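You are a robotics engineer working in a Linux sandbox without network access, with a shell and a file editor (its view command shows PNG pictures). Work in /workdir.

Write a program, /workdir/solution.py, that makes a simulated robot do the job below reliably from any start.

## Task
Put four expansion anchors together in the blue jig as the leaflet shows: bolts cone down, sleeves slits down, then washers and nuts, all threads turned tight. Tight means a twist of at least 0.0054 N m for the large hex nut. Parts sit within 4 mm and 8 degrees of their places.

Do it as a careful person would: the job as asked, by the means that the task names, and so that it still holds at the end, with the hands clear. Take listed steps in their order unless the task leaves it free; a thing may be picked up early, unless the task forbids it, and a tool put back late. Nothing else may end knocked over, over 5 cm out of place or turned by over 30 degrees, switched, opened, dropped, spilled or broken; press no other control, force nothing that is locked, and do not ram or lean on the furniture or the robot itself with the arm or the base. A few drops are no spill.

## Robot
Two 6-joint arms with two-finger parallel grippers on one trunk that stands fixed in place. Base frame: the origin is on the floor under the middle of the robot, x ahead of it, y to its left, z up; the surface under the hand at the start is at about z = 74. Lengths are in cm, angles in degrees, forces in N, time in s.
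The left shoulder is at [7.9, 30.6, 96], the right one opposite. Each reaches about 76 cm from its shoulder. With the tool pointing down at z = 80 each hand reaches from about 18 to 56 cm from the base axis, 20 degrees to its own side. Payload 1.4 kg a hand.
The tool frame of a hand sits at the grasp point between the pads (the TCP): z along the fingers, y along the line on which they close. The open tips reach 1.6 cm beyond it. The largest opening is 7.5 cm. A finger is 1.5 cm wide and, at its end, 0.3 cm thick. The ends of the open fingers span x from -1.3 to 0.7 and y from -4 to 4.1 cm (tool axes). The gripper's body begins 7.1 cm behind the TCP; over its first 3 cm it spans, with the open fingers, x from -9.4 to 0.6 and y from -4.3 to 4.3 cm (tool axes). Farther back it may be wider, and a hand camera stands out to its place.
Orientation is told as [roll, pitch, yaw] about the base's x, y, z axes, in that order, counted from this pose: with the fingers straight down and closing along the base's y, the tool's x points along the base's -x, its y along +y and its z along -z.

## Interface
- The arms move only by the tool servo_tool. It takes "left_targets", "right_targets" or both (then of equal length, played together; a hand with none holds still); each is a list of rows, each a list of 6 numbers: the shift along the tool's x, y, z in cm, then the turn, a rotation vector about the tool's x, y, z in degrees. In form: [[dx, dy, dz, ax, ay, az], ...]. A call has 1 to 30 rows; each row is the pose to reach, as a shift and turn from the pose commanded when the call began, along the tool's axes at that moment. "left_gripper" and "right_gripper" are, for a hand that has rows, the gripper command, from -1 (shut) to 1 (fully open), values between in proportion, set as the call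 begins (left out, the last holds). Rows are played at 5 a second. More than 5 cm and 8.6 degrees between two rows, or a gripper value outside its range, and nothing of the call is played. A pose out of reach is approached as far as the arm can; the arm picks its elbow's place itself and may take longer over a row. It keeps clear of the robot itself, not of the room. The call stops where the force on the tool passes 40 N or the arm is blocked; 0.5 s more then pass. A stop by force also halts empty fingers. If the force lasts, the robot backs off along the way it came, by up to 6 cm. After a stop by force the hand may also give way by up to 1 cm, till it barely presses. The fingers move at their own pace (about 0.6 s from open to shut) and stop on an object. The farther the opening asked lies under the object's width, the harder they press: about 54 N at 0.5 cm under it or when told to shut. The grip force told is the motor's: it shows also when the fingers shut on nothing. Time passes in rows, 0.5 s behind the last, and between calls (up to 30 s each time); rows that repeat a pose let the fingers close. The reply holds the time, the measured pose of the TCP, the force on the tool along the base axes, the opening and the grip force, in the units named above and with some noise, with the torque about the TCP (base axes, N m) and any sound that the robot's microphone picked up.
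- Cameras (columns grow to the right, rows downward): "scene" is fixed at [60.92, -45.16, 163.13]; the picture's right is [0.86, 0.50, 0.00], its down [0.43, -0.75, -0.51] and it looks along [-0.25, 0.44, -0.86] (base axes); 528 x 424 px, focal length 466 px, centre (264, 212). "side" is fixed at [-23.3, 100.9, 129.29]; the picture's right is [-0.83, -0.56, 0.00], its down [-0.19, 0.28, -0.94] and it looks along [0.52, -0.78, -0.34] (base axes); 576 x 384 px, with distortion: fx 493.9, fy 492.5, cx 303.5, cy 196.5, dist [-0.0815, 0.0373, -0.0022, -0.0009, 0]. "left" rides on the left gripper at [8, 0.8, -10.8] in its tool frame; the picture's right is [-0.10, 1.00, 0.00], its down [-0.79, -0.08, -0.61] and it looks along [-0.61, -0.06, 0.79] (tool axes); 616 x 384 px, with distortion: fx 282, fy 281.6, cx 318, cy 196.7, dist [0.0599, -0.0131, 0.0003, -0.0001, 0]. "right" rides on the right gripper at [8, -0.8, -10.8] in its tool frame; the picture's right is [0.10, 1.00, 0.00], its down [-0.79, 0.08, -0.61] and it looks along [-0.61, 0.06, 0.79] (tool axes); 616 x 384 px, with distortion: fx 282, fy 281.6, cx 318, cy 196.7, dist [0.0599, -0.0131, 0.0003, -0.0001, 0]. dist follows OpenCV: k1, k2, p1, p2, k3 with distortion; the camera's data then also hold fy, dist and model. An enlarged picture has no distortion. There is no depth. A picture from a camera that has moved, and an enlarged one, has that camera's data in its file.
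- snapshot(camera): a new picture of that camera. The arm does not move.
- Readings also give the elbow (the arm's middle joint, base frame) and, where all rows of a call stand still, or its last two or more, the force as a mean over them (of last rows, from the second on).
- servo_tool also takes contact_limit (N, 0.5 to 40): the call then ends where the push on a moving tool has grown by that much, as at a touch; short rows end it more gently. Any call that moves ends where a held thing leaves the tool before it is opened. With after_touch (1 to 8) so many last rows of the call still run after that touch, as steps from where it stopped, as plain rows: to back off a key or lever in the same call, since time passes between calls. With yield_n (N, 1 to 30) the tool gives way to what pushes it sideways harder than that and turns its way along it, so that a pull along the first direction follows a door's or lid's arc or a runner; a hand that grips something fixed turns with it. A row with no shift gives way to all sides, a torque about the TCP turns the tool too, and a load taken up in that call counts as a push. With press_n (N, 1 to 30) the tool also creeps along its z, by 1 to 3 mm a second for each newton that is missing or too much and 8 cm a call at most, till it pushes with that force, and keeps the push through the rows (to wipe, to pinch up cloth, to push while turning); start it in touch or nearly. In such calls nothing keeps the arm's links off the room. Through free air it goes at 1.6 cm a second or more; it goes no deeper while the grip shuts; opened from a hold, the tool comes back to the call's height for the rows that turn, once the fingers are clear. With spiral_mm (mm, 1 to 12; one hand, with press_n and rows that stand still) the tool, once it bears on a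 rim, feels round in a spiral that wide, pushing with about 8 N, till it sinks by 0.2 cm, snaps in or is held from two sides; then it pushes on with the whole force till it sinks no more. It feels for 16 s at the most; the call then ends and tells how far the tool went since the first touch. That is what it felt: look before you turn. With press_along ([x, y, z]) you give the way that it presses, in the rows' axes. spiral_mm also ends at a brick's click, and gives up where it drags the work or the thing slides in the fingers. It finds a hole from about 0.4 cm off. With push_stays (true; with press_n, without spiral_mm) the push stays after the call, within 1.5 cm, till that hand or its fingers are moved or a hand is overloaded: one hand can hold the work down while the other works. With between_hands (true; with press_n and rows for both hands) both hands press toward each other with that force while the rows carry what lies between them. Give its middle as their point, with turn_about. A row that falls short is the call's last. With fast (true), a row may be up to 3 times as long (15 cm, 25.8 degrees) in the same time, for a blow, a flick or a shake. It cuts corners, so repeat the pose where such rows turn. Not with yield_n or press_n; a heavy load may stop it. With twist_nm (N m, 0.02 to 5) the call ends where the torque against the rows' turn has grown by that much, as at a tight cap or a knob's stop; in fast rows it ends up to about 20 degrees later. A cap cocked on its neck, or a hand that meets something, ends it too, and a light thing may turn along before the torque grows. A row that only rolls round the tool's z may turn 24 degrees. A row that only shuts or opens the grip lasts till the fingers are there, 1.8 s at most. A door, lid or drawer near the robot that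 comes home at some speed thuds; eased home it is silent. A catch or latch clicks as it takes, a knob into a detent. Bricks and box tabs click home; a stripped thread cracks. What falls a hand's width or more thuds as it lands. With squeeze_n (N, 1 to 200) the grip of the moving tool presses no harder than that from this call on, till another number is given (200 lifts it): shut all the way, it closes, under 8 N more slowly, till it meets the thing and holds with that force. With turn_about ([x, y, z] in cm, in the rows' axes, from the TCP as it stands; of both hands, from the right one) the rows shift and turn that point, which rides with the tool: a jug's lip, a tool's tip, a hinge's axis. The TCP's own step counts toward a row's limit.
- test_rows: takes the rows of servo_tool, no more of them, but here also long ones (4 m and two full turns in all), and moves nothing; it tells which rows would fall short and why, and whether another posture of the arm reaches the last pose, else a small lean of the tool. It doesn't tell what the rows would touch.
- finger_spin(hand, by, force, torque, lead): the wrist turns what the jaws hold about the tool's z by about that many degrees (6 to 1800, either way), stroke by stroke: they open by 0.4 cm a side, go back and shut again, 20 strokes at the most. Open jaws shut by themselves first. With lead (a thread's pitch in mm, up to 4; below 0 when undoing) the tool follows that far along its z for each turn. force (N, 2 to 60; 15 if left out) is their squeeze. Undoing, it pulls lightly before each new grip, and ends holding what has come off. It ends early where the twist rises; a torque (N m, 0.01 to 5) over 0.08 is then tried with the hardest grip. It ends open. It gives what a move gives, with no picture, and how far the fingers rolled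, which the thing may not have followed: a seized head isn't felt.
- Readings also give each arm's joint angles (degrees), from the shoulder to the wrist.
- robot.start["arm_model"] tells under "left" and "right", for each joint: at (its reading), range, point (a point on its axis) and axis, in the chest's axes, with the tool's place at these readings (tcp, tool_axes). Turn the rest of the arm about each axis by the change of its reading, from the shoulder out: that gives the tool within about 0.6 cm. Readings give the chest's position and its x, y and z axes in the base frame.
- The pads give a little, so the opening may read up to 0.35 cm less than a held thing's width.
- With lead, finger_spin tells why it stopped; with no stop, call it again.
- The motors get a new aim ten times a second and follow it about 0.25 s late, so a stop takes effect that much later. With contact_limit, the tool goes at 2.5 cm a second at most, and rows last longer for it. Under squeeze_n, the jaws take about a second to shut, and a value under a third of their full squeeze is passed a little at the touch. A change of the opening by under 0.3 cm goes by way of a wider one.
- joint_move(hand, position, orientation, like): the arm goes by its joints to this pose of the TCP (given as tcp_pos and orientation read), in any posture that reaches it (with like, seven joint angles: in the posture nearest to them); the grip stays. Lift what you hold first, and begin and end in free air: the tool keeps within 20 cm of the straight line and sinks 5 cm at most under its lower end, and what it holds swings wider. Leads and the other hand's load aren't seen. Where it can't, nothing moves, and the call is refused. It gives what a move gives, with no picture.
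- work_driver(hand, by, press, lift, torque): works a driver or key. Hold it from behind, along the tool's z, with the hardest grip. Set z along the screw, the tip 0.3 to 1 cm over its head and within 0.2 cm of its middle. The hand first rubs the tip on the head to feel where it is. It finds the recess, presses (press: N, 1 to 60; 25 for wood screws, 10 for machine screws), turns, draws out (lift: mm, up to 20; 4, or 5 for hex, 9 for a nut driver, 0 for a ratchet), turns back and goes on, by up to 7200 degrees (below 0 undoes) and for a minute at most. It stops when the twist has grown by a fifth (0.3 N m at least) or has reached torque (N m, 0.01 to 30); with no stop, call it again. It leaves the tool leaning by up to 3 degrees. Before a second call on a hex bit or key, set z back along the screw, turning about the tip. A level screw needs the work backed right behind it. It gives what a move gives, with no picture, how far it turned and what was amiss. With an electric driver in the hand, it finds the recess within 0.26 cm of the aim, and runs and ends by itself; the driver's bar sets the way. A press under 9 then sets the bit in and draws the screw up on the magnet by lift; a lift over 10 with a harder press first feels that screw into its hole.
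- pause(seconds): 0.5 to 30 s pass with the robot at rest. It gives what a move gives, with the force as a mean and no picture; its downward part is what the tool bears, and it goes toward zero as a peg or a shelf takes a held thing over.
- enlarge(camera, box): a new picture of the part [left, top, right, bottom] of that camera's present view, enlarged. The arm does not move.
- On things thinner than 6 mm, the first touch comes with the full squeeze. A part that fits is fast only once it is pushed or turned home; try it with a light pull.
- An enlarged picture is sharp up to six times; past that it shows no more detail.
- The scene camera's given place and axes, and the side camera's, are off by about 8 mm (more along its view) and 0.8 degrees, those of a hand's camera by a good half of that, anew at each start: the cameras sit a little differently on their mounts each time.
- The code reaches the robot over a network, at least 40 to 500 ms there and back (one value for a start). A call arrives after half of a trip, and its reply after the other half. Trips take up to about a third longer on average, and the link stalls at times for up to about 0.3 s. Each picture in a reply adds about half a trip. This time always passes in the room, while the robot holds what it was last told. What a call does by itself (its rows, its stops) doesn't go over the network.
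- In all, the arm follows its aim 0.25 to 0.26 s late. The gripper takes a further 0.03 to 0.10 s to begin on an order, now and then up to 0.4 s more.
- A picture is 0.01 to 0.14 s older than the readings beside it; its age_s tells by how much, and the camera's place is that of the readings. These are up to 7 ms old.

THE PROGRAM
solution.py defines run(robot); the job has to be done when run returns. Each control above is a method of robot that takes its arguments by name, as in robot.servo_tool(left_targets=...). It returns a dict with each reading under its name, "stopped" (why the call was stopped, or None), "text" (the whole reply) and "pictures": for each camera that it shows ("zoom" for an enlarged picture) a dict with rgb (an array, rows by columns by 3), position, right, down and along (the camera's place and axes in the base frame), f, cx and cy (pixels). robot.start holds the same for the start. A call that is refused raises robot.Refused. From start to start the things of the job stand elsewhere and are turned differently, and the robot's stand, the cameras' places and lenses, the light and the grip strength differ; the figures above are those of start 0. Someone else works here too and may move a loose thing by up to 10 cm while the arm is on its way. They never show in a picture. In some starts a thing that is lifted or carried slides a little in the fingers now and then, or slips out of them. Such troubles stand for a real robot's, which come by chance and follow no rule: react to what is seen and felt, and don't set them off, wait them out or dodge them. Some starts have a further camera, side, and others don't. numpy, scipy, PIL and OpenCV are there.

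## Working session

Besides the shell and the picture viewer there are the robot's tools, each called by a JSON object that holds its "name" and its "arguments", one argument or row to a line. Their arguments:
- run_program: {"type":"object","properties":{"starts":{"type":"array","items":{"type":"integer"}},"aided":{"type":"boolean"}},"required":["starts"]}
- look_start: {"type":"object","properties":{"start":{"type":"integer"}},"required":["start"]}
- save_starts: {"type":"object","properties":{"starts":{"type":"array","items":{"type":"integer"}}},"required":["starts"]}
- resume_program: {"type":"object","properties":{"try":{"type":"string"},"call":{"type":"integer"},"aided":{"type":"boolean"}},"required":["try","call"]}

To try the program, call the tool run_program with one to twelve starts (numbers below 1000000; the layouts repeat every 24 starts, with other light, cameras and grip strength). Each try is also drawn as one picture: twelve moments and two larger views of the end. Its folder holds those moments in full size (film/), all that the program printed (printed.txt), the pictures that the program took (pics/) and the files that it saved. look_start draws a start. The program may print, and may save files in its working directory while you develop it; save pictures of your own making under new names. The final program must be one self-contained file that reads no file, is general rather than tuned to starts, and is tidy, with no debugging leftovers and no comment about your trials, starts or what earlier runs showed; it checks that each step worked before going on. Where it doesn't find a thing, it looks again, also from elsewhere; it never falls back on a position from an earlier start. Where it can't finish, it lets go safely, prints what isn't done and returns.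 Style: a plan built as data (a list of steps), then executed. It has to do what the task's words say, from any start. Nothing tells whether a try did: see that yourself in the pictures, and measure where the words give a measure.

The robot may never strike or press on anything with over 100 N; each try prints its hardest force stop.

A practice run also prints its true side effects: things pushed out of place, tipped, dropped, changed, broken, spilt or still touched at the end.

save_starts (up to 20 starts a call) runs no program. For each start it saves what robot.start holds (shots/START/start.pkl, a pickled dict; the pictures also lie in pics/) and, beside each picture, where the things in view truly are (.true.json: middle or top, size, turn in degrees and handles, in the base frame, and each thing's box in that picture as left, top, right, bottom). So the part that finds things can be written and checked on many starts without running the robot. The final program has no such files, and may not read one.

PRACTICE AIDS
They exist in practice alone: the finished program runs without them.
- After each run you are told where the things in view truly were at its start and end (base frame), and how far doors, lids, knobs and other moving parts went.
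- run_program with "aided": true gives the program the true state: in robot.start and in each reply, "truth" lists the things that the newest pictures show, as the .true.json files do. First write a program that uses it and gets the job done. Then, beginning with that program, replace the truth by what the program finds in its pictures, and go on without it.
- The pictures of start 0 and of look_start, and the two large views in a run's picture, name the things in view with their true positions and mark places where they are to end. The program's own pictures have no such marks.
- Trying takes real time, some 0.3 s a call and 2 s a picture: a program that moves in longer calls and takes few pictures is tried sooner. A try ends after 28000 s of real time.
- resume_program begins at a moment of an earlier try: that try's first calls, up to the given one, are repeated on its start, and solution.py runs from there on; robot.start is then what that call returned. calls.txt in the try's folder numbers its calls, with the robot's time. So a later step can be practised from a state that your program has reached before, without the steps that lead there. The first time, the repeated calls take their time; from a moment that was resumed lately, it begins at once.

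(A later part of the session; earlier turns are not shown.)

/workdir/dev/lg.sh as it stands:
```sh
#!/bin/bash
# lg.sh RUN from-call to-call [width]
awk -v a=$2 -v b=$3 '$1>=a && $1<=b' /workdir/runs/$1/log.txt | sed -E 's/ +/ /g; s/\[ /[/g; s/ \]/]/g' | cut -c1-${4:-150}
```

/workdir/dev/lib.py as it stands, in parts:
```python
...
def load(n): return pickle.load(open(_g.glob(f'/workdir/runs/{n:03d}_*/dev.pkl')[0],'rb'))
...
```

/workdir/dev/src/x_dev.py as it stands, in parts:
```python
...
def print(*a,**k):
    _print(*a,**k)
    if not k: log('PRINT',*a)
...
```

View /workdir/runs/020_start2/film.png

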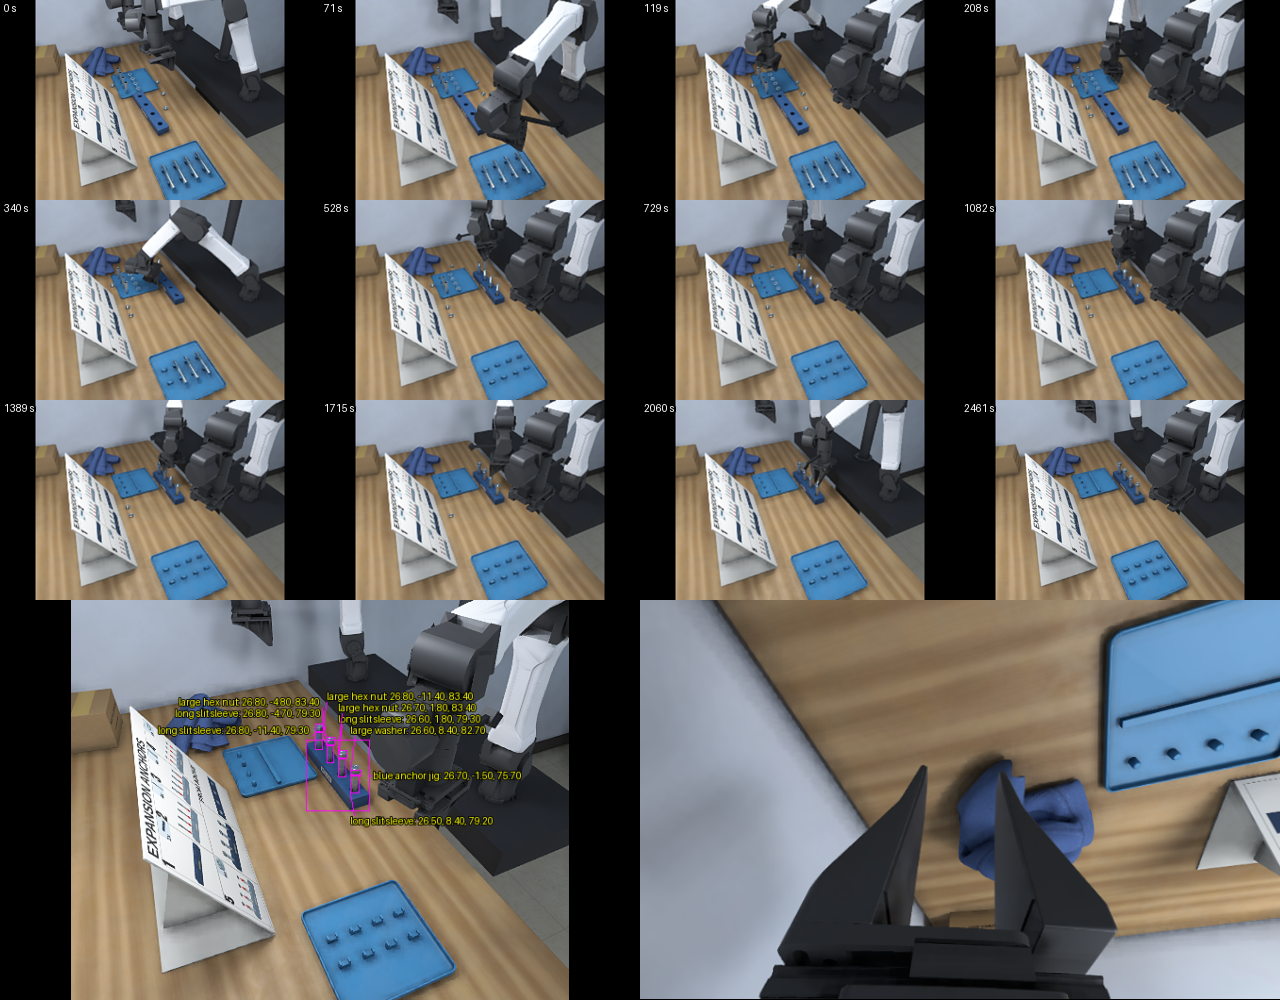

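```bash
cd /workdir && bash dev/lg.sh 020_start2 510 665 230
```

```text
 510 893s fit#186 bolt_end<seated 0.91 n32 at [25.04 7.8 74.71] yaw 92 tilt 0.7 s0.44
 510 893s fit#187 seated<put 0.96 n51 at [25.11 7.77 82.48] yaw 0 tilt 0.0 s0.39
 510 893s seated -> True
 510 893s ===== step 14 ('fit', 'nut', 0) real 1319 cpu 143
 510 893s pick nut@[35.14 -29.09 74.5] 0
 510 893s choose -> grasp(right [34.81 -29.1 75.8]h2l-0 gap 3.5 cost 0.3)
 510 893s fly right [34.81 -29.1 80.6]h2l-0 3.50
 512 899s fit#188 examine<find_part 0.92 n138 at [34.97 -29.77 73.95] yaw 32 tilt 0.1 s0.45
 512 899s choose -> grasp(right [34.65 -29.78 75.75]h2l-0 gap 3.5 cost 0.0)
 513 902s . line<pick 4 to [34.65 -29.78 77.45] off [-0.03 -0.03 0.37] 0.2deg F [-0.3 -0.2 0.2] g3.53 
 514 903s . settle x1 off [-0.07 -0.05 -0.11] lag [0.02 0.02 -0.31]
 515 903s fit#189 examine<pick 0.93 n138 at [34.91 -29.74 73.94] yaw 32 tilt 0.1 s0.45
 516 905s . line<pick 3 to [34.59 -29.75 76.24] off [0.1 -0.03 -0.03] 0.4deg F [0.7 -0.2 1.2] g3.53 
 516 905s . settle x0 off [0.11 -0.03 -0.03] lag [0.02 0.02 -0.31]
 517 906s . line<pick 2 to [34.59 -29.75 75.74] off [0.03 -0.08 -0.07] 0.4deg F [0. 0.5 1.1] g3.53 
 517 906s . settle x0 off [0.04 -0.09 -0.07] lag [0.02 0.02 -0.31]
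 518 908s grip 0.0 -> 1.81 at [34.59 -29.86 75.63] lag [0.02 0.02 -0.31]
 519 910s . line<pick 4 to [34.59 -29.75 78.74] off [-0.16 -0.11 -0.46] 0.4deg F [1. 0.3 -0.4] g1.81 
 519 910s put right 0
 519 910s fly right [25.64 -11.96 88.53]h150l-0 None
 521 916s fit#190 refit<see 0.96 n150 at [25. -2.05 77.43] yaw 92 tilt 0.8 s0.48
 522 916s fit#191 feel<aim 0.92 n99 at [25.42 -12.03 86.85] yaw 180 tilt 0.2 s0.40
 522 916s felt shift [0.02 -0.01 -0.06] turn [0.06 0.03 0.03]
 522 916s fit#192 bolt_end<aim 0.93 n27 at [25.27 -11.85 74.71] yaw 92 tilt 0.8 s0.42
 522 916s aim -> ([25.46 -12.1 85.39]h150l0, [25. -2.05 77.43]h-88l-1)
 523 919s . line<put 5 to [25.46 -12.1 85.79] off [-0.01 -0.13 0.07] 0.3deg F [-0.2 0.2 0.8] g1.81 
 525 921s . settle x2 off [0. 0.05 -0.04] lag [0.07 0.25 -0.07]
 526 922s . line<lower 5 to [25.46 -12.1 84.59] off [0.01 0.12 0.83] 0.2deg F [-1.2 -1. 7.2] g1.81 
 526 922s lower -> -0.03
 527 927s . start_thread<put 16 to [24.97 -12.09 84.59] off [0.05 0.03 0.69] 0.7deg F [1.2 -0.4 5.4] g1.81 
 528 929s . line<start_thread 9 to [24.97 -12.09 87.09] off [-0. 0.04 -0.49] 0.5deg F [0.3 0. -1.5] g1.81 
 529 929s search 0.09 [25.22 -11.93 82.48]
 529 929s search 0.25 [25.26 -11.93 83.69]
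 530 932s . line<lower 6 to [24.97 -12.09 85.19] off [0.02 0.07 0.12] 0.4deg F [-0.4 0. 1.1] g1.81 
 530 932s lower -> 0.08
 530 932s start_thread -> True
 530 932s release right
 531 933s grip 3.3 -> 3.29 at [25.01 -11.94 85.28] lag [0.07 0.25 -0.07]
 532 935s . line<release 4 to [25.01 -11.94 88.74] off [0.03 0.12 -0.34] 0.3deg F [-0.5 0.2 0.1] g3.29 
 532 935s ===== step 15 ('tighten', 0) real 1388 cpu 149
 532 935s tighten 0
 532 935s fly right [25.3 -11.94 88.3]h150l-0 3.40
 534 941s fit#193 refit<see 0.98 n145 at [24.98 -2.01 77.45] yaw 92 tilt 0.8 s0.50
 535 941s fit#194 read_nut<tighten 0.92 n138 at [25.23 -11.94 83.72] yaw -0 tilt 0.6 s0.53
 535 941s tip_depth -> 0.26
 536 944s . line<tighten 2 to [25.23 -11.94 86.92] off [0.11 0.06 0.22] 0.2deg F [0.3 0.1 -0.2] g3.29 
 537 945s . line<tighten 3 to [25.23 -11.94 85.72] off [0.15 -0.06 0.23] 0.1deg F [0.4 0.2 0.2] g3.29 
 538 946s . settle x1 off [-0.01 -0.01 0.] lag [-0.13 0.05 -0.19]
 539 1016s [finger_spin] fingers rolled: 600.0 strokes: 9
 540 1017s . line<tighten 3 to [25.2 -11.91 87.51] off [-0.01 -0.01 -0.14] 0.2deg F [-0.9 -0.6 -0.9] g3.37 
 541 1017s fit#195 read_nut<tighten 0.91 n138 at [25.26 -12.02 83.43] yaw 1 tilt 0.3 s0.46
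 541 1017s tip_depth -> 0.26
 542 1020s . line<tighten 8 to [25.26 -12.02 86.63] off [0.08 0.2 0.01] 0.6deg F [0.5 0.3 0.] g3.37 
 543 1022s . line<tighten 4 to [25.26 -12.02 85.43] off [0.04 0.23 0.23] 0.6deg F [-1.2 0.8 0.7] g3.37 
 544 1023s . settle x1 off [-0.06 -0.01 -0.06] lag [-0.04 -0.21 -0.19]
 545 1082s [finger_spin] fingers rolled: 600.0 strokes: 7
 546 1083s . line<tighten 3 to [25.27 -11.87 87.3] off [-0.07 0.01 -0.19] 0.2deg F [-0.4 0.9 0.7] g3.34 
 547 1083s fit#196 read_nut<tighten 0.86 n138 at [25.25 -12.02 83.13] yaw 2 tilt 0.3 s0.43
 547 1083s tip_depth -> 0.26
 548 1086s . line<tighten 8 to [25.25 -12.02 86.33] off [-0.01 0.04 -0.01] 0.4deg F [-1.3 -1.1 -0.7] g3.34 
 549 1088s . line<tighten 4 to [25.25 -12.02 85.13] off [0.01 0.19 0.16] 0.4deg F [-0.1 -0.6 1.] g3.34 
 550 1089s . settle x1 off [-0.06 0.05 0.02] lag [-0.01 -0.17 -0.13]
 551 1150s [finger_spin] fingers rolled: 600.0 strokes: 7
 552 1152s . line<tighten 3 to [25.14 -11.95 86.86] off [0.03 0.05 -0.23] 0.3deg F [-0.3 -0.8 0.4] g3.35 
 553 1152s fit#197 read_nut<tighten 0.89 n138 at [25.24 -12.01 82.89] yaw 3 tilt 0.4 s0.49
 553 1152s tip_depth -> 0.10
 554 1154s . line<tighten 8 to [25.24 -12.01 86.09] off [-0.01 0.06 -0.04] 0.3deg F [-0.9 -0.9 0.2] g3.35 
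 555 1156s . line<tighten 3 to [25.24 -12.01 84.89] off [0.06 0.21 0.24] 0.3deg F [0.3 -0.4 1.1] g3.35 
 556 1157s . settle x1 off [0.03 -0.01 -0.05] lag [-0.05 -0.19 -0.21]
 557 1187s [finger_spin] the twist at the wrist rose to the torque asked for fingers rolled: 134.0 strokes: 4 stopped: the twist at the wrist rose to the torque asked for
 558 1188s . line<tighten 3 to [25.32 -11.85 86.57] off [-0.09 -0.19 -0.15] 0.1deg F [-0.3 0.3 0.5] g3.35 
 559 1188s fit#198 read_nut<tighten 0.91 n138 at [25.31 -12.13 82.86] yaw 49 tilt 0.4 s0.47
 559 1188s tip_depth -> 0.08
 560 1192s . line<tighten 8 to [25.31 -12.13 86.06] off [0.03 0. 0.03] 0.1deg F [1.2 1.8 -0.1] g3.35 
 561 1193s . line<tighten 3 to [25.31 -12.13 84.86] off [0.06 -0.03 0.19] 0.6deg F [-0.2 -0.3 0.] g3.35 
 562 1194s . settle x1 off [0.06 0.02 0.04] lag [-0.06 0.02 -0.16]
 563 1196s grip 0.0 -> 1.84 at [25.29 -12.12 84.84] lag [-0.06 0.02 -0.16]
 564 1197s . line<tighten 4 to [25.31 -12.13 83.36] off [0.03 0.02 1.4] 0.6deg F [-2.2 0. 12.1] g1.84 
 565 1201s . tighten<attempt 17 to [25.31 -12.13 83.36] off [-0.19 -0.1 1.3] 0.8deg F [-0.5 0. 9.1] g1.84 
 566 1203s . line<tighten 5 to [25.31 -12.13 84.86] off [-0.19 -0.1 -0.08] 0.3deg F [0. -0.4 -0.2] g1.84 
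 567 1205s grip 3.4 -> 3.41 at [25.16 -12.21 84.77] lag [-0.06 0.02 -0.16]
 568 1206s . line<tighten 4 to [25.31 -12.13 87.36] off [-0.05 -0.06 -0.31] 0.2deg F [0.6 -0.7 -0.4] g3.41 
 569 1206s fit#199 read_nut<tighten 0.82 n138 at [25.26 -12.12 82.83] yaw 20 tilt 0.3 s0.48
 569 1206s tip_depth -> 0.10
 569 1206s ===== step 16 ('fit', 'nut', 1) real 2012 cpu 153
 569 1206s pick nut@[50.96 -14.49 74.37] 1
 569 1206s choose -> grasp(right [50.78 -14.56 75.73]h19l10 gap 3.5 cost 0.8)
 569 1206s fly right [50.78 -14.56 80.53]h19l10 3.50
 571 1214s fit#200 examine<find_part 0.86 n138 at [50.64 -15.67 73.86] yaw -11 tilt 0.0 s0.42
 572 1214s fit#201 refit<see 0.93 n54 at [39.3 -14.02 74.02] yaw 1 tilt 0.1 s0.32
 572 1214s choose -> grasp(right [50.2 -15.7 75.72]h3l10 gap 3.5 cost 1.1)
 572 1214s fly right [50.2 -15.7 80.52]h3l10 3.50
 574 1220s fit#202 examine<find_part 0.89 n138 at [50.57 -15.76 73.84] yaw -11 tilt 0.0 s0.49
 575 1220s fit#203 refit<see 0.93 n55 at [39.27 -14.09 73.97] yaw 1 tilt 0.2 s0.32
 575 1220s choose -> grasp(right [50.13 -15.79 75.7]h3l10 gap 3.5 cost 0.8)
 576 1226s . line<pick 4 to [50.13 -15.79 77.4] off [0.1 0.11 0.36] 0.8deg F [0.3 0. 1.1] g3.41 
 577 1226s . settle x1 off [-0.06 -0.03 0.02] lag [-0.1 -0.11 -0.31]
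 578 1226s fit#204 examine<pick 0.84 n138 at [50.54 -15.7 73.83] yaw -11 tilt 0.0 s0.45
 579 1228s . line<pick 3 to [50.1 -15.73 76.18] off [-0.08 0.09 -0.02] 0.6deg F [-1.4 0.3 0.2] g3.41 
 581 1230s . settle x2 off [-0.03 -0. 0.01] lag [0.03 -0.12 -0.23]
 582 1231s . line<pick 2 to [50.1 -15.73 75.68] off [-0.07 -0.01 -0.03] 0.5deg F [-0.1 -0.7 0.3] g3.41 
 582 1231s . settle x0 off [-0.06 0.01 -0.03] lag [0.03 -0.12 -0.23]
 583 1233s grip 0.0 -> 1.99 at [50.06 -15.76 75.66] lag [0.03 -0.12 -0.23]
 584 1234s . line<pick 4 to [50.1 -15.73 78.68] off [-0.17 -0.14 -0.61] 0.5deg F [0.3 -0.8 0.2] g1.99 
 584 1234s put right 1
 584 1234s fly right [25.57 -5.44 88.63]h165l10 None
 587 1244s fit#205 refit<see 0.93 n151 at [25.05 -1.91 77.47] yaw 92 tilt 0.9 s0.51
 588 1244s fit#206 feel<aim 0.72 n110 at [25.35 -5.39 86.76] yaw 135 tilt 0.4 s0.35
 588 1244s fit#207 feel<aim 0.72 n111 at [25.33 -5.39 86.75] yaw 135 tilt 0.4 s0.32
 588 1244s felt shift [0.09 -0. -0.04] turn [0.09 -0.16 -0.03]
 588 1244s fit#208 bolt_end<aim 0.74 n34 at [25.03 -5.29 74.85] yaw 92 tilt 0.9 s0.44
 588 1244s aim -> ([25.55 -5.45 85.66]h165l10, [25.05 -1.91 77.47]h-88l-0)
 589 1247s . line<put 5 to [25.55 -5.45 86.06] off [0.07 -0. 0.25] 0.5deg F [-0.1 0.5 0.3] g2.00 
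 590 1248s . settle x1 off [0.02 -0.02 -0.] lag [-0.06 -0.01 -0.22]
 591 1250s . line<lower 4 to [25.55 -5.45 84.86] off [-0.06 -0. 0.71] 0.5deg F [0.2 -0.2 5.1] g2.00 
 591 1250s lower -> 0.09
 592 1254s . start_thread<put 16 to [24.87 -5.63 84.86] off [-0. -0.08 0.66] 0.8deg F [-0.4 -1. 6.8] g2.00 
 593 1256s . line<start_thread 9 to [24.87 -5.63 87.36] off [0. -0.11 -0.64] 0.2deg F [0.2 -0.2 -2.2] g2.00 
 594 1256s search 0.1 [25.17 -5.46 82.62]
 594 1256s search 0.24 [25.25 -5.34 83.68]
 595 1259s . line<lower 6 to [24.87 -5.63 85.46] off [-0.03 -0.08 0.08] 0.3deg F [0. -0.6 3.8] g2.00 
 595 1259s lower -> 0.12
 595 1259s start_thread -> True
 595 1259s release right
 596 1260s grip 3.3 -> 3.30 at [24.77 -5.73 85.47] lag [-0.06 -0.01 -0.22]
 597 1262s . line<release 4 to [24.77 -5.73 88.9] off [-0.16 -0.15 -0.36] 0.3deg F [-0.6 0. 0.1] g3.30 
 597 1262s ===== step 17 ('tighten', 1) real 2128 cpu 166
 597 1262s tighten 1
 597 1262s fly right [25.15 -5.21 88.3]h150l-0 3.40
 599 1267s fit#209 refit<see 0.99 n137 at [25.07 -1.97 77.42] yaw 92 tilt 0.5 s0.47
 600 1267s fit#210 read_nut<tighten 0.92 n132 at [25.08 -5.4 83.75] yaw 29 tilt 0.3 s0.54
 600 1267s tip_depth -> 0.26
 601 1270s [servo_tool] right hand out of reach, approached as far as the arm can: row 4 (row 4: joint 6 at its end (1 is at the shoulder); short by 0.2 cm and 4.0 degrees)
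 601 1270s . line<tighten 4 to [25.08 -5.4 86.95] off [-0.17 0.23 0.22] 4.3deg F [-0.2 1.2 0.6] g3.39 STOPPED
 602 1271s [servo_tool] right hand out of reach, approached as far as the arm can: row 1 (row 1: joint 6 at its end (1 is at the shoulder); short by 0.4 cm and 1.0 degrees)
 602 1271s . line<tighten 4 to [25.08 -5.4 85.75] off [-0.23 0.31 1.32] 3.8deg F [0.3 1. -0.6] g3.39 STOPPED
 603 1272s [servo_tool] right hand out of reach, approached as far as the arm can: row 1 (row 1: joint 6 at its end (1 is at the shoulder); short by 2.1 cm and 4.0 degrees)
 603 1272s . settle<tighten 1 to [25.08 -5.4 85.75] off [-0.26 0.19 1.07] 3.9deg F [0.7 1. 0.5] g3.39 STOPPED
 604 1273s [servo_tool] right hand out of reach, approached as far as the arm can: row 1 (row 1: joint 6 at its end (1 is at the shoulder); short by 1.8 cm and 4.0 degrees)
 604 1273s . settle<tighten 1 to [25.08 -5.4 85.75] off [-0.3 0.25 0.94] 3.8deg F [-0.1 -0.8 -0.5] g3.39 STOPPED
 604 1273s . settle x2 off [-0.28 0.25 0.94] lag [0. 0. 0.]
 605 1277s [finger_spin] the jaws are shut, and hold nothing fingers rolled: 0.0 strokes: 0 stopped: the jaws are shut, and hold nothing
 606 1278s . line<tighten 3 to [24.73 -5.19 88.55] off [-0.09 -0.12 -0.36] 0.3deg F [-0.1 -0.4 -0.5] g3.40 
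 607 1278s fit#211 read_nut<tighten 0.91 n138 at [25.02 -5.46 83.67] yaw 28 tilt 0.2 s0.50
 607 1278s tip_depth -> 0.26
 608 1280s [servo_tool] right hand out of reach, approached as far as the arm can: row 1 (row 1: joint 6 at its end (1 is at the shoulder); short by 0.7 cm and 1.0 degrees)
 608 1280s . line<tighten 2 to [25.02 -5.46 86.87] off [-0.35 0.29 1.31] 2.5deg F [1.1 1.1 -0.5] g3.40 STOPPED
 609 1281s [servo_tool] right hand out of reach, approached as far as the arm can: row 2 (row 2: joint 6 at its end (1 is at the shoulder); short by 0.5 cm and 1.0 degrees)
 609 1281s . line<tighten 6 to [25.02 -5.46 85.67] off [-0.32 0.34 2.3] 2.3deg F [0.1 -0.1 0.4] g3.40 STOPPED
 610 1282s [servo_tool] right hand out of reach, approached as far as the arm can: row 1 (row 1: joint 6 at its end (1 is at the shoulder); short by 3.1 cm and 2.0 degrees)
 610 1282s . settle<tighten 1 to [25.02 -5.46 85.67] off [-0.36 0.29 1.88] 2.3deg F [-0.1 -0.8 0.] g3.40 STOPPED
 611 1283s [servo_tool] right hand out of reach, approached as far as the arm can: row 1 (row 1: joint 6 at its end (1 is at the shoulder); short by 2.7 cm and 2.0 degrees)
 611 1283s . settle<tighten 1 to [25.02 -5.46 85.67] off [-0.4 0.27 1.47] 2.2deg F [0.9 -0.1 0.9] g3.40 STOPPED
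 611 1283s . settle x2 off [-0.38 0.27 1.47] lag [0. 0. 0.]
 612 1287s [finger_spin] the jaws are shut, and hold nothing fingers rolled: 0.0 strokes: 0 stopped: the jaws are shut, and hold nothing
 613 1288s . line<tighten 3 to [24.58 -5.19 88.96] off [-0.04 -0.03 -0.22] 0.2deg F [0.1 -0.6 0.3] g3.42 
 614 1288s fit#212 read_nut<tighten 0.57 n138 at [24.88 -5.49 83.29] yaw 28 tilt 0.9 s0.44
 614 1288s PRINT tighten 1: the nut does not show on its anchor
 615 1290s grip 4.4 -> 4.40 at [24.59 -5.18 88.78] lag [0. 0. 0.]
 615 1290s tighten 1
 615 1290s fly right [25.17 -5.27 88.3]h150l-0 3.40
 617 1293s fit#213 refit<see 0.99 n137 at [25.18 -2.04 77.44] yaw 92 tilt 0.6 s0.48
 618 1293s fit#214 read_nut<tighten 0.93 n132 at [25.18 -5.48 83.76] yaw 29 tilt 0.3 s0.53
 618 1293s tip_depth -> 0.26
 619 1296s [servo_tool] right hand out of reach, approached as far as the arm can: row 4 (row 4: joint 6 at its end (1 is at the shoulder); short by 0.2 cm and 3.0 degrees)
 619 1296s . line<tighten 4 to [25.18 -5.48 86.96] off [-0.1 0.08 0.07] 3.5deg F [1. 1.9 0.7] g3.41 STOPPED
 620 1297s [servo_tool] right hand out of reach, approached as far as the arm can: row 2 (row 2: joint 6 at its end (1 is at the shoulder); short by 0.5 cm and 2.0 degrees)
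 620 1297s . line<tighten 4 to [25.18 -5.48 85.76] off [-0.25 0.26 1.14] 3.1deg F [0. 0.3 -0.7] g3.41 STOPPED
 621 1298s [servo_tool] right hand out of reach, approached as far as the arm can: row 1 (row 1: joint 6 at its end (1 is at the shoulder); short by 2.1 cm and 3.0 degrees)
 621 1298s . settle<tighten 1 to [25.18 -5.48 85.76] off [-0.3 0.25 0.89] 3.0deg F [-0.7 -0.1 0.4] g3.41 STOPPED
 622 1299s [servo_tool] right hand out of reach, approached as far as the arm can: row 1 (row 1: joint 6 at its end (1 is at the shoulder); short by 1.6 cm and 3.0 degrees)
 622 1299s . settle<tighten 1 to [25.18 -5.48 85.76] off [-0.34 0.21 0.66] 3.0deg F [-0.2 -0.3 1.4] g3.41 STOPPED
 622 1299s . settle x2 off [-0.33 0.21 0.66] lag [0. 0. 0.]
 623 1318s [finger_spin] the twist at the wrist rose to the torque asked for fingers rolled: 88.0 strokes: 2 stopped: the twist at the wrist rose to the torque asked for
 624 1319s . line<tighten 3 to [24.76 -4.64 88.3] off [-0.05 -0.17 -0.28] 0.3deg F [0.5 0.7 1.3] g3.39 
 625 1319s fit#215 read_nut<tighten 0.55 n138 at [25.23 -5.15 82.88] yaw 12 tilt 0.2 s0.38
 625 1319s PRINT tighten 1: the nut does not show on its anchor
 626 1321s grip 4.4 -> 4.43 at [24.69 -4.9 88.17] lag [0. 0. 0.]
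 626 1321s tighten 1
 626 1321s fly right [25.28 -5.34 88.3]h150l-0 3.40
 628 1325s fit#216 refit<see 0.99 n137 at [25.08 -1.97 77.46] yaw 92 tilt 0.6 s0.48
 629 1325s fit#217 read_nut<tighten 0.93 n138 at [25.17 -5.42 83.76] yaw 12 tilt 0.5 s0.52
 629 1325s tip_depth -> 0.26
 630 1327s . line<tighten 2 to [25.17 -5.42 86.96] off [0. 0.06 -0.11] 0.4deg F [1.1 2.7 -0.3] g3.40 
 631 1329s . line<tighten 4 to [25.17 -5.42 85.76] off [0.04 -0. 0.11] 0.4deg F [-0.1 0.5 -0.5] g3.40 
 631 1329s . settle x0 off [0.05 -0. 0.11] lag [0. 0. 0.]
 632 1389s [finger_spin] fingers rolled: 600.0 strokes: 7
 633 1390s . line<tighten 3 to [25.03 -5.11 87.65] off [-0.04 -0.06 -0.27] 0.4deg F [0.5 0.8 -0.6] g3.35 
 634 1390s fit#218 read_nut<tighten 0.90 n138 at [25.15 -5.38 83.46] yaw 14 tilt 0.3 s0.48
 634 1390s tip_depth -> 0.28
 635 1393s . line<tighten 8 to [25.15 -5.38 86.66] off [-0.07 0.05 -0.14] 0.4deg F [0.9 1.4 0.] g3.35 
 636 1394s . line<tighten 4 to [25.15 -5.38 85.46] off [-0. 0.1 0.16] 0.3deg F [0.7 -0.9 -0.3] g3.35 
 637 1396s . settle x1 off [0.03 0.02 -0.05] lag [0. -0.09 -0.13]
 638 1461s [finger_spin] fingers rolled: 509.0 strokes: 9
 639 1462s . line<tighten 3 to [25.31 -5.27 87.15] off [-0.12 -0.09 -0.29] 0.5deg F [0.8 -0.5 0.4] g3.43 
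 640 1462s fit#219 read_nut<tighten 0.86 n138 at [25.19 -5.5 83.14] yaw 46 tilt 0.3 s0.50
 640 1462s tip_depth -> 0.38
 641 1467s . line<tighten 15 to [25.19 -5.5 86.34] off [-0.01 -0.05 -0.16] 0.5deg F [-0.9 -1. 0.4] g3.43 
 642 1468s . line<tighten 4 to [25.19 -5.5 85.14] off [0.07 0.07 0.24] 0.7deg F [-0.1 0.2 0.6] g3.43 
 643 1469s . settle x1 off [0.02 0.06 -0.02] lag [-0.06 -0.07 -0.2]
 644 1543s [finger_spin] fingers rolled: 600.0 strokes: 9
 645 1544s . line<tighten 3 to [25.23 -5.24 86.55] off [0.01 0.05 -0.26] 0.4deg F [-0.9 0.1 0.] g3.39 
 646 1544s fit#220 read_nut<tighten 0.93 n138 at [25.18 -5.39 82.9] yaw 49 tilt 0.3 s0.46
 646 1544s tip_depth -> 0.08
 647 1547s . line<tighten 8 to [25.18 -5.39 86.1] off [0.14 0.12 -0.06] 0.5deg F [0.1 1.2 0.3] g3.39 
 648 1549s . line<tighten 4 to [25.18 -5.39 84.9] off [0.14 0.29 0.35] 0.5deg F [0.3 -0.1 0.7] g3.39 
 650 1551s . settle x2 off [-0.09 -0.07 -0.12] lag [-0.14 -0.2 -0.18]
 651 1599s [finger_spin] the twist at the wrist rose to the torque asked for fingers rolled: 330.0 strokes: 6 stopped: the twist at the wrist rose to the torque asked for
 652 1601s . line<tighten 3 to [25.15 -5.37 86.95] off [-0.06 -0.12 -0.32] 0.4deg F [-0.6 0.2 -0.8] g3.44 
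 653 1601s fit#221 read_nut<tighten 0.91 n138 at [25.27 -5.56 82.84] yaw 19 tilt 0.3 s0.48
 653 1601s tip_depth -> 0.10
 654 1605s . line<tighten 15 to [25.27 -5.56 86.04] off [-0.02 0.04 -0.05] 0.3deg F [0.5 1. 0.4] g3.44 
 655 1607s . line<tighten 4 to [25.27 -5.56 84.84] off [0. 0.07 0.2] 0.3deg F [0. 0.3 0.8] g3.44 
 656 1608s . settle x1 off [0.01 0.06 -0.01] lag [-0. -0.06 -0.17]
 657 1610s grip 0.0 -> 1.79 at [25.19 -5.61 84.65] lag [-0. -0.06 -0.17]
 658 1611s . line<tighten 5 to [25.27 -5.56 83.34] off [0.01 -0.01 1.2] 0.5deg F [-2.1 -0.4 10.8] g1.79 
 659 1616s . tighten<attempt 17 to [25.27 -5.56 83.34] off [-0.06 -0.1 1.13] 0.4deg F [-0.5 -1.1 7.1] g1.79 
 660 1618s . line<tighten 5 to [25.27 -5.56 84.84] off [-0.04 -0.08 -0.2] 0.2deg F [-0.1 0.2 0.4] g1.79 
 661 1619s grip 3.4 -> 3.42 at [25.22 -5.6 84.63] lag [-0. -0.06 -0.17]
 662 1621s . line<tighten 4 to [25.27 -5.56 87.34] off [-0.08 -0.15 -0.41] 0.3deg F [-0.3 0.8 -0.3] g3.42 
 663 1621s fit#222 read_nut<tighten 0.88 n138 at [25.31 -5.41 82.89] yaw 49 tilt 0.4 s0.50
 663 1621s tip_depth -> 0.08
 663 1621s ===== step 18 ('fit', 'nut', 2) real 2777 cpu 174
 663 1621s pick nut@[48.41 3.9 74.68] 2
 663 1621s choose -> grasp(left [48.42 4.34 76.04]h-92l10 gap 3.5 cost 0.5)
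 663 1621s fly right [28. -39. 98.]h-20l-0
 664 1628s fly left [48.42 4.34 80.84]h-92l10 3.50
```

```bash
cd /workdir && bash dev/lg.sh 020_start2 748 862 170 | grep -v "line<tighten\|settle x" ; python3 - <<'P'
import pickle
s=pickle.load(open('/workdir/shots/2/start.pkl','rb'))
for side in ('left','right'):
    print(s['arm_model'][side]['range'])
P
cat dev/fits.py
```

```text
 748 2016s fit#239 read_nut<tighten 0.90 n138 at [25.18 1.22 82.92] yaw -2 tilt 0.4 s0.52
 748 2016s tip_depth -> 0.08
 748 2016s ===== step 20 ('fit', 'nut', 3) real 3663 cpu 191
 748 2016s pick nut@[48.45 9.84 74.64] 3
 748 2016s choose -> grasp(left [48.42 10.17 75.94]h-85l-0 gap 3.5 cost 0.4)
 748 2016s fly right [28. -39. 98.]h-20l-0
 749 2024s fly left [48.42 10.17 80.74]h-85l-0 3.50
 751 2029s fit#240 examine<find_part 0.83 n138 at [48.45 9.89 74.14] yaw -55 tilt 0.2 s0.48
 751 2029s choose -> grasp(left [48.42 10.21 75.94]h-85l-0 gap 3.5 cost 0.1)
 752 2032s . line<pick 4 to [48.42 10.21 77.64] off [0.22 -0.09 0.43] 0.3deg F [0. -0.4 0.1] g3.50 
 755 2034s fit#241 examine<pick 0.86 n138 at [48.43 9.88 74.09] yaw -55 tilt 0.2 s0.47
 756 2036s . line<pick 3 to [48.4 10.21 76.39] off [0.23 -0.03 0.35] 0.3deg F [0.3 -0.6 -0.4] g3.50 
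 758 2038s . line<pick 2 to [48.4 10.21 75.89] off [-0.02 0.06 0.05] 0.2deg F [0.5 -0.7 -0.2] g3.50 
 759 2040s grip 0.0 -> 1.79 at [48.6 10.2 75.83] lag [-0.21 -0.01 -0.39]
 760 2042s . line<pick 4 to [48.4 10.21 78.89] off [-0.31 0.24 -0.66] 0.5deg F [-1. 1.2 -0.4] g1.79 
 760 2042s put left 3
 760 2042s fly left [24.78 8.09 88.65]h-30l-0 None
 762 2046s fit#242 refit<see 0.97 n148 at [25.35 -2.03 77.3] yaw 91 tilt 0.2 s0.48
 763 2046s fit#243 feel<aim 0.89 n97 at [25.11 7.84 86.91] yaw -0 tilt 0.6 s0.41
 763 2046s felt shift [-0.05 -0. -0.14] turn [0.04 0.36 -0.01]
 763 2046s fit#244 bolt_end<aim 0.97 n32 at [25.06 7.86 74.67] yaw 91 tilt 0.2 s0.63
 763 2046s aim -> ([24.64 8.1 85.38]h-30l0, [25.35 -2.03 77.3]h-89l0)
 764 2049s . line<put 5 to [24.64 8.1 85.78] off [0.13 -0.04 0.17] 0.3deg F [0.8 -0.7 0.6] g1.79 
 766 2051s . line<lower 4 to [24.64 8.1 84.58] off [0.12 -0.03 0.9] 0.3deg F [0. 0.1 7.6] g1.79 
 766 2051s lower -> -0.10
 767 2055s . start_thread<put 16 to [25.41 8.1 84.58] off [-0. -0.01 0.97] 0.5deg F [-1.9 -0.1 8.8] g1.79 
 768 2058s . line<start_thread 9 to [25.41 8.1 87.08] off [0. 0.04 -0.36] 0.4deg F [0.4 -0.1 -1.4] g1.79 
 769 2058s search 0.09 [25.03 7.93 82.44]
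 769 2058s search 0.21 [24.91 8.01 83.78]
 770 2060s . line<lower 6 to [25.41 8.1 85.18] off [0.03 0.01 0.42] 0.2deg F [-0.8 -0.2 3.5] g1.79 
 770 2060s lower -> -0.22
 770 2060s start_thread -> True
 770 2060s release left
 771 2062s grip 3.3 -> 3.30 at [25.49 8.01 85.42] lag [-0.11 0.04 -0.14]
 772 2064s . line<release 5 to [25.49 8.01 89.] off [-0.05 0.1 -0.24] 0.7deg F [-0.4 -1. 0.4] g3.30 
 772 2064s ===== step 21 ('tighten', 3) real 3762 cpu 197
 772 2064s tighten 3
 772 2064s fly left [28. 39. 98.]h20l-0
 774 2073s fly right [25.1 7.87 88.3]h150l-0 3.40
 777 2082s fit#245 refit<see 0.99 n83 at [25.37 -1.87 77.31] yaw 92 tilt 0.4 s0.36
 778 2082s fit#246 read_nut<tighten 0.91 n138 at [25.05 7.96 83.8] yaw -0 tilt 0.5 s0.53
 778 2082s tip_depth -> 0.26
 783 2165s [finger_spin] the twist at the wrist rose to the torque asked for fingers rolled: 586.0 strokes: 10 stopped: the twist at the wrist rose to the torque asked fo
 785 2166s fit#247 read_nut<tighten 0.48 n138 at [24.98 8.37 82.86] yaw 5 tilt 0.2 s0.35
 785 2166s PRINT tighten 3: the nut does not show on its anchor
 786 2168s grip 4.4 -> 4.36 at [24.96 7.76 86.87] lag [0. 0. 0.]
 786 2168s tighten 3
 786 2168s fly right [25.07 8.02 88.3]h150l-0 3.40
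 788 2172s fit#248 refit<see 0.99 n83 at [25.31 -1.85 77.36] yaw 92 tilt 0.4 s0.36
 789 2172s fit#249 read_nut<tighten 0.93 n138 at [24.99 7.96 83.65] yaw 15 tilt 0.4 s0.51
 789 2172s tip_depth -> 0.26
 793 2219s [finger_spin] the twist at the wrist rose to the torque asked for fingers rolled: 300.0 strokes: 4 stopped: the twist at the wrist rose to the torque asked for
 795 2220s fit#250 read_nut<tighten 0.83 n138 at [25.03 8.1 83.15] yaw 16 tilt 1.6 s0.35
 795 2220s tip_depth -> 0.52
 799 2270s [finger_spin] the twist at the wrist rose to the torque asked for fingers rolled: 300.0 strokes: 6 stopped: the twist at the wrist rose to the torque asked for
 801 2272s fit#251 read_nut<tighten 0.95 n138 at [25.02 8. 83.14] yaw 16 tilt 0.9 s0.36
 801 2272s tip_depth -> 0.26
 805 2311s [finger_spin] the twist at the wrist rose to the torque asked for fingers rolled: 320.0 strokes: 4 stopped: the twist at the wrist rose to the torque asked for
 807 2312s fit#252 read_nut<tighten 0.90 n138 at [25.2 7.96 83.05] yaw 55 tilt 0.5 s0.41
 807 2312s tip_depth -> 0.26
 811 2378s [finger_spin] fingers rolled: 600.0 strokes: 8
 813 2380s fit#253 read_nut<tighten 0.95 n138 at [24.96 7.68 82.93] yaw 56 tilt 0.4 s0.52
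 813 2380s tip_depth -> 0.08
 814 2382s [servo_tool] right hand out of reach, approached as far as the arm can: row 4 (row 4: joint 6 at its end (1 is at the shoulder); short by 0.2 cm and 4.0 degree
 815 2383s [servo_tool] right hand out of reach, approached as far as the arm can: row 1 (row 1: joint 6 at its end (1 is at the shoulder); short by 0.2 cm and 7.0 degree
 816 2384s [servo_tool] right hand out of reach, approached as far as the arm can: row 1 (row 1: joint 6 at its end (1 is at the shoulder); short by 0.2 cm and 8.0 degree
 816 2384s . settle<tighten 1 to [24.96 7.68 84.93] off [0.29 0.34 1.53] 152.4deg F [0.3 0. -1.2] g3.38 STOPPED
 817 2385s [servo_tool] right hand out of reach, approached as far as the arm can: row 1 (row 1: joint 6 at its end (1 is at the shoulder); short by 0.2 cm and 8.0 degree
 817 2385s . settle<tighten 1 to [24.96 7.68 84.93] off [0.38 0.36 1.72] 152.3deg F [-0.1 -0.1 -0.4] g3.38 STOPPED
 818 2389s [finger_spin] the jaws are shut, and hold nothing fingers rolled: 0.0 strokes: 0 stopped: the jaws are shut, and hold nothing
 820 2390s fit#254 read_nut<tighten 0.94 n132 at [25.02 7.65 82.93] yaw 56 tilt 0.4 s0.50
 820 2390s tip_depth -> 0.08
 821 2392s [servo_tool] right hand out of reach, approached as far as the arm can: row 1 (row 1: joint 6 at its end (1 is at the shoulder); short by 0.2 cm and 7.0 degree
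 822 2393s [servo_tool] right hand out of reach, approached as far as the arm can: row 1 (row 1: joint 6 at its end (1 is at the shoulder); short by 0.2 cm and 7.0 degree
 823 2394s [servo_tool] right hand out of reach, approached as far as the arm can: row 1 (row 1: joint 6 at its end (1 is at the shoulder); short by 0.3 cm and 8.0 degree
 823 2394s . settle<tighten 1 to [25.02 7.65 84.93] off [0.47 0.17 3.41] 151.7deg F [1. 0.1 0.] g3.41 STOPPED
 824 2395s [servo_tool] right hand out of reach, approached as far as the arm can: row 1 (row 1: joint 6 at its end (1 is at the shoulder); short by 0.2 cm and 8.0 degree
 824 2395s . settle<tighten 1 to [25.02 7.65 84.93] off [0.52 0.15 3.4] 151.7deg F [-0.4 -0.4 -0.5] g3.41 STOPPED
 825 2399s [finger_spin] the jaws are shut, and hold nothing fingers rolled: 0.0 strokes: 0 stopped: the jaws are shut, and hold nothing
 827 2400s fit#255 read_nut<tighten 0.92 n132 at [25.12 7.66 82.93] yaw 55 tilt 0.3 s0.49
 827 2400s tip_depth -> 0.08
 828 2402s [servo_tool] right hand out of reach, approached as far as the arm can: row 1 (row 1: joint 6 at its end (1 is at the shoulder); short by 0.2 cm and 8.0 degree
 829 2403s [servo_tool] right hand out of reach, approached as far as the arm can: row 1 (row 1: joint 6 at its end (1 is at the shoulder); short by 0.3 cm and 8.0 degree
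 830 2404s [servo_tool] right hand out of reach, approached as far as the arm can: row 1 (row 1: joint 6 at its end (1 is at the shoulder); short by 0.4 cm and 8.0 degree
 830 2404s . settle<tighten 1 to [25.12 7.66 84.93] off [0.76 -0.11 5.38] 151.2deg F [0.1 0.2 0.3] g3.42 STOPPED
 831 2405s [servo_tool] right hand out of reach, approached as far as the arm can: row 1 (row 1: joint 6 at its end (1 is at the shoulder); short by 0.4 cm and 8.0 degree
 831 2405s . settle<tighten 1 to [25.12 7.66 84.93] off [0.8 -0.16 5.33] 151.1deg F [1.1 0.4 -0.7] g3.42 STOPPED
 832 2409s [finger_spin] the jaws are shut, and hold nothing fingers rolled: 0.0 strokes: 0 stopped: the jaws are shut, and hold nothing
 834 2410s fit#256 read_nut<tighten 0.94 n132 at [25.12 7.71 82.92] yaw 56 tilt 0.2 s0.53
 834 2410s tip_depth -> 0.06
 835 2412s [servo_tool] right hand out of reach, approached as far as the arm can: row 1 (row 1: joint 6 at its end (1 is at the shoulder); short by 0.3 cm and 8.0 degree
 836 2413s [servo_tool] right hand out of reach, approached as far as the arm can: row 1 (row 1: joint 6 at its end (1 is at the shoulder); short by 0.4 cm and 8.0 degree
 837 2414s [servo_tool] right hand out of reach, approached as far as the arm can: row 1 (row 1: joint 6 at its end (1 is at the shoulder); short by 0.5 cm and 8.0 degree
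 837 2414s . settle<tighten 1 to [25.12 7.71 84.92] off [1. -0.4 7.33] 150.3deg F [-1.3 -1. -0.2] g3.40 STOPPED
 838 2415s [servo_tool] right hand out of reach, approached as far as the arm can: row 1 (row 1: joint 6 at its end (1 is at the shoulder); short by 0.5 cm and 8.0 degree
 838 2415s . settle<tighten 1 to [25.12 7.71 84.92] off [1.03 -0.4 7.36] 150.3deg F [-0.7 -0.4 0.3] g3.40 STOPPED
 839 2419s [finger_spin] the jaws are shut, and hold nothing fingers rolled: 0.0 strokes: 0 stopped: the jaws are shut, and hold nothing
 841 2420s fit#257 read_nut<tighten 0.95 n132 at [25.12 7.74 82.9] yaw 56 tilt 0.1 s0.54
 841 2420s tip_depth -> 0.08
 842 2422s [servo_tool] right hand out of reach, approached as far as the arm can: row 1 (row 1: joint 6 at its end (1 is at the shoulder); short by 0.4 cm and 8.0 degree
 843 2423s [servo_tool] right hand out of reach, approached as far as the arm can: row 1 (row 1: joint 6 at its end (1 is at the shoulder); short by 0.5 cm and 8.0 degree
 844 2424s [servo_tool] right hand out of reach, approached as far as the arm can: row 1 (row 1: joint 6 at its end (1 is at the shoulder); short by 0.6 cm and 8.0 degree
 844 2424s . settle<tighten 1 to [25.12 7.74 84.9] off [1.33 -0.6 9.34] 149.8deg F [0. -1.2 -0.8] g3.40 STOPPED
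 845 2425s [servo_tool] right hand out of reach, approached as far as the arm can: row 1 (row 1: joint 6 at its end (1 is at the shoulder); short by 0.6 cm and 8.0 degree
 845 2425s . settle<tighten 1 to [25.12 7.74 84.9] off [1.33 -0.59 9.34] 149.8deg F [0. 0. 0.9] g3.40 STOPPED
 846 2429s [finger_spin] the jaws are shut, and hold nothing fingers rolled: 0.0 strokes: 0 stopped: the jaws are shut, and hold nothing
 848 2430s fit#258 read_nut<tighten 0.90 n138 at [25.11 7.82 82.9] yaw 56 tilt 0.1 s0.53
 848 2430s tip_depth -> 0.08
 849 2432s [servo_tool] right hand out of reach, approached as far as the arm can: row 1 (row 1: joint 6 at its end (1 is at the shoulder); short by 0.6 cm and 8.0 degree
 850 2433s [servo_tool] right hand out of reach, approached as far as the arm can: row 1 (row 1: joint 6 at its end (1 is at the shoulder); short by 0.6 cm and 7.0 degree
 851 2434s [servo_tool] right hand out of reach, approached as far as the arm can: row 1 (row 1: joint 6 at its end (1 is at the shoulder); short by 0.7 cm and 8.0 degree
 851 2434s . settle<tighten 1 to [25.11 7.82 84.9] off [1.56 -0.82 11.42] 149.0deg F [0.3 0. 0.5] g3.42 STOPPED
 852 2435s [servo_tool] right hand out of reach, approached as far as the arm can: row 1 (row 1: joint 6 at its end (1 is at the shoulder); short by 0.7 cm and 8.0 degree
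 852 2435s . settle<tighten 1 to [25.11 7.82 84.9] off [1.7 -0.93 11.42] 148.6deg F [-0.1 0.5 0.8] g3.42 STOPPED
 853 2438s [finger_spin] the jaws are shut, and hold nothing fingers rolled: 0.0 strokes: 0 stopped: the jaws are shut, and hold nothing
 854 2440s PRINT tighten 3: the nut did not come down
 855 2441s grip 4.4 -> 4.39 at [26.8 6.89 98.26] lag [0. 0. 0.]
 855 2441s tighten 3
 855 2441s fly right [24.98 8.04 88.3]h150l-0 3.40
 858 2451s fit#259 refit<see 0.98 n82 at [25.34 -1.88 77.34] yaw 92 tilt 0.3 s0.36
 859 2451s fit#260 read_nut<tighten 0.54 n138 at [25.26 7.69 83.66] yaw 56 tilt 0.4 s0.41
 859 2451s PRINT tighten 3: the nut does not show on its anchor
 859 2451s ===== step 99 ('withdraw',) real 4528 cpu 208
 859 2451s fly right [28. -39. 98.]h-20l-0
 861 2461s PRINT Not done: tighten 3, return jig, inspect
 861 2461s PRINT calls 861 sim 2461 real 4535 cpu 209
[[-148.0, 173.0], [-88.0, 118.0], [0.0, 0.0], [2.0, 175.0], [-88.0, 88.0], [2.0, 178.0], [-118.0, 118.0]]
[[-148.0, 173.0], [-88.0, 118.0], [0.0, 0.0], [2.0, 175.0], [-88.0, 88.0], [2.0, 178.0], [-118.0, 118.0]]
import sys,glob,cv2,numpy as np
d=glob.glob(f'/workdir/runs/{sys.argv[1]}*')[0]; ks=[]
for a in sys.argv[2:]:
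    if a[0]=='p': ks+=sorted(glob.glob(f'{d}/pics/{int(a[1:]):03d}_*.png'))
    else: ks+=[f'{d}/fits/{k:04d}.jpg' for k in (range(int(a.split('-')[0]),int(a.split('-')[1])+1) if '-' in a else [int(a)])]
ims=[cv2.resize(cv2.imread(k),(616,384)) for k in ks]; c=min(len(ims),2 if len(ims)==4 else 3 if len(ims)<10 else 4); r=-(-len(ims)//c); M=np.zeros((r*384,c*616,3),np.uint8)
for k,i in enumerate(ims): M[k//c*384:k//c*384+384,k%c*616:k%c*616+616]=i
if M.shape[1]>1600: M=cv2.resize(M,None,fx=1600/M.shape[1],fy=1600/M.shape[1],interpolation=cv2.INTER_AREA)
cv2.imwrite('/workdir/dev/m.png',M)
```

```bash
cd /workdir && python3 dev/fits.py 020_start2 194-199 212 215 218-222
```

```text
(no output)
```

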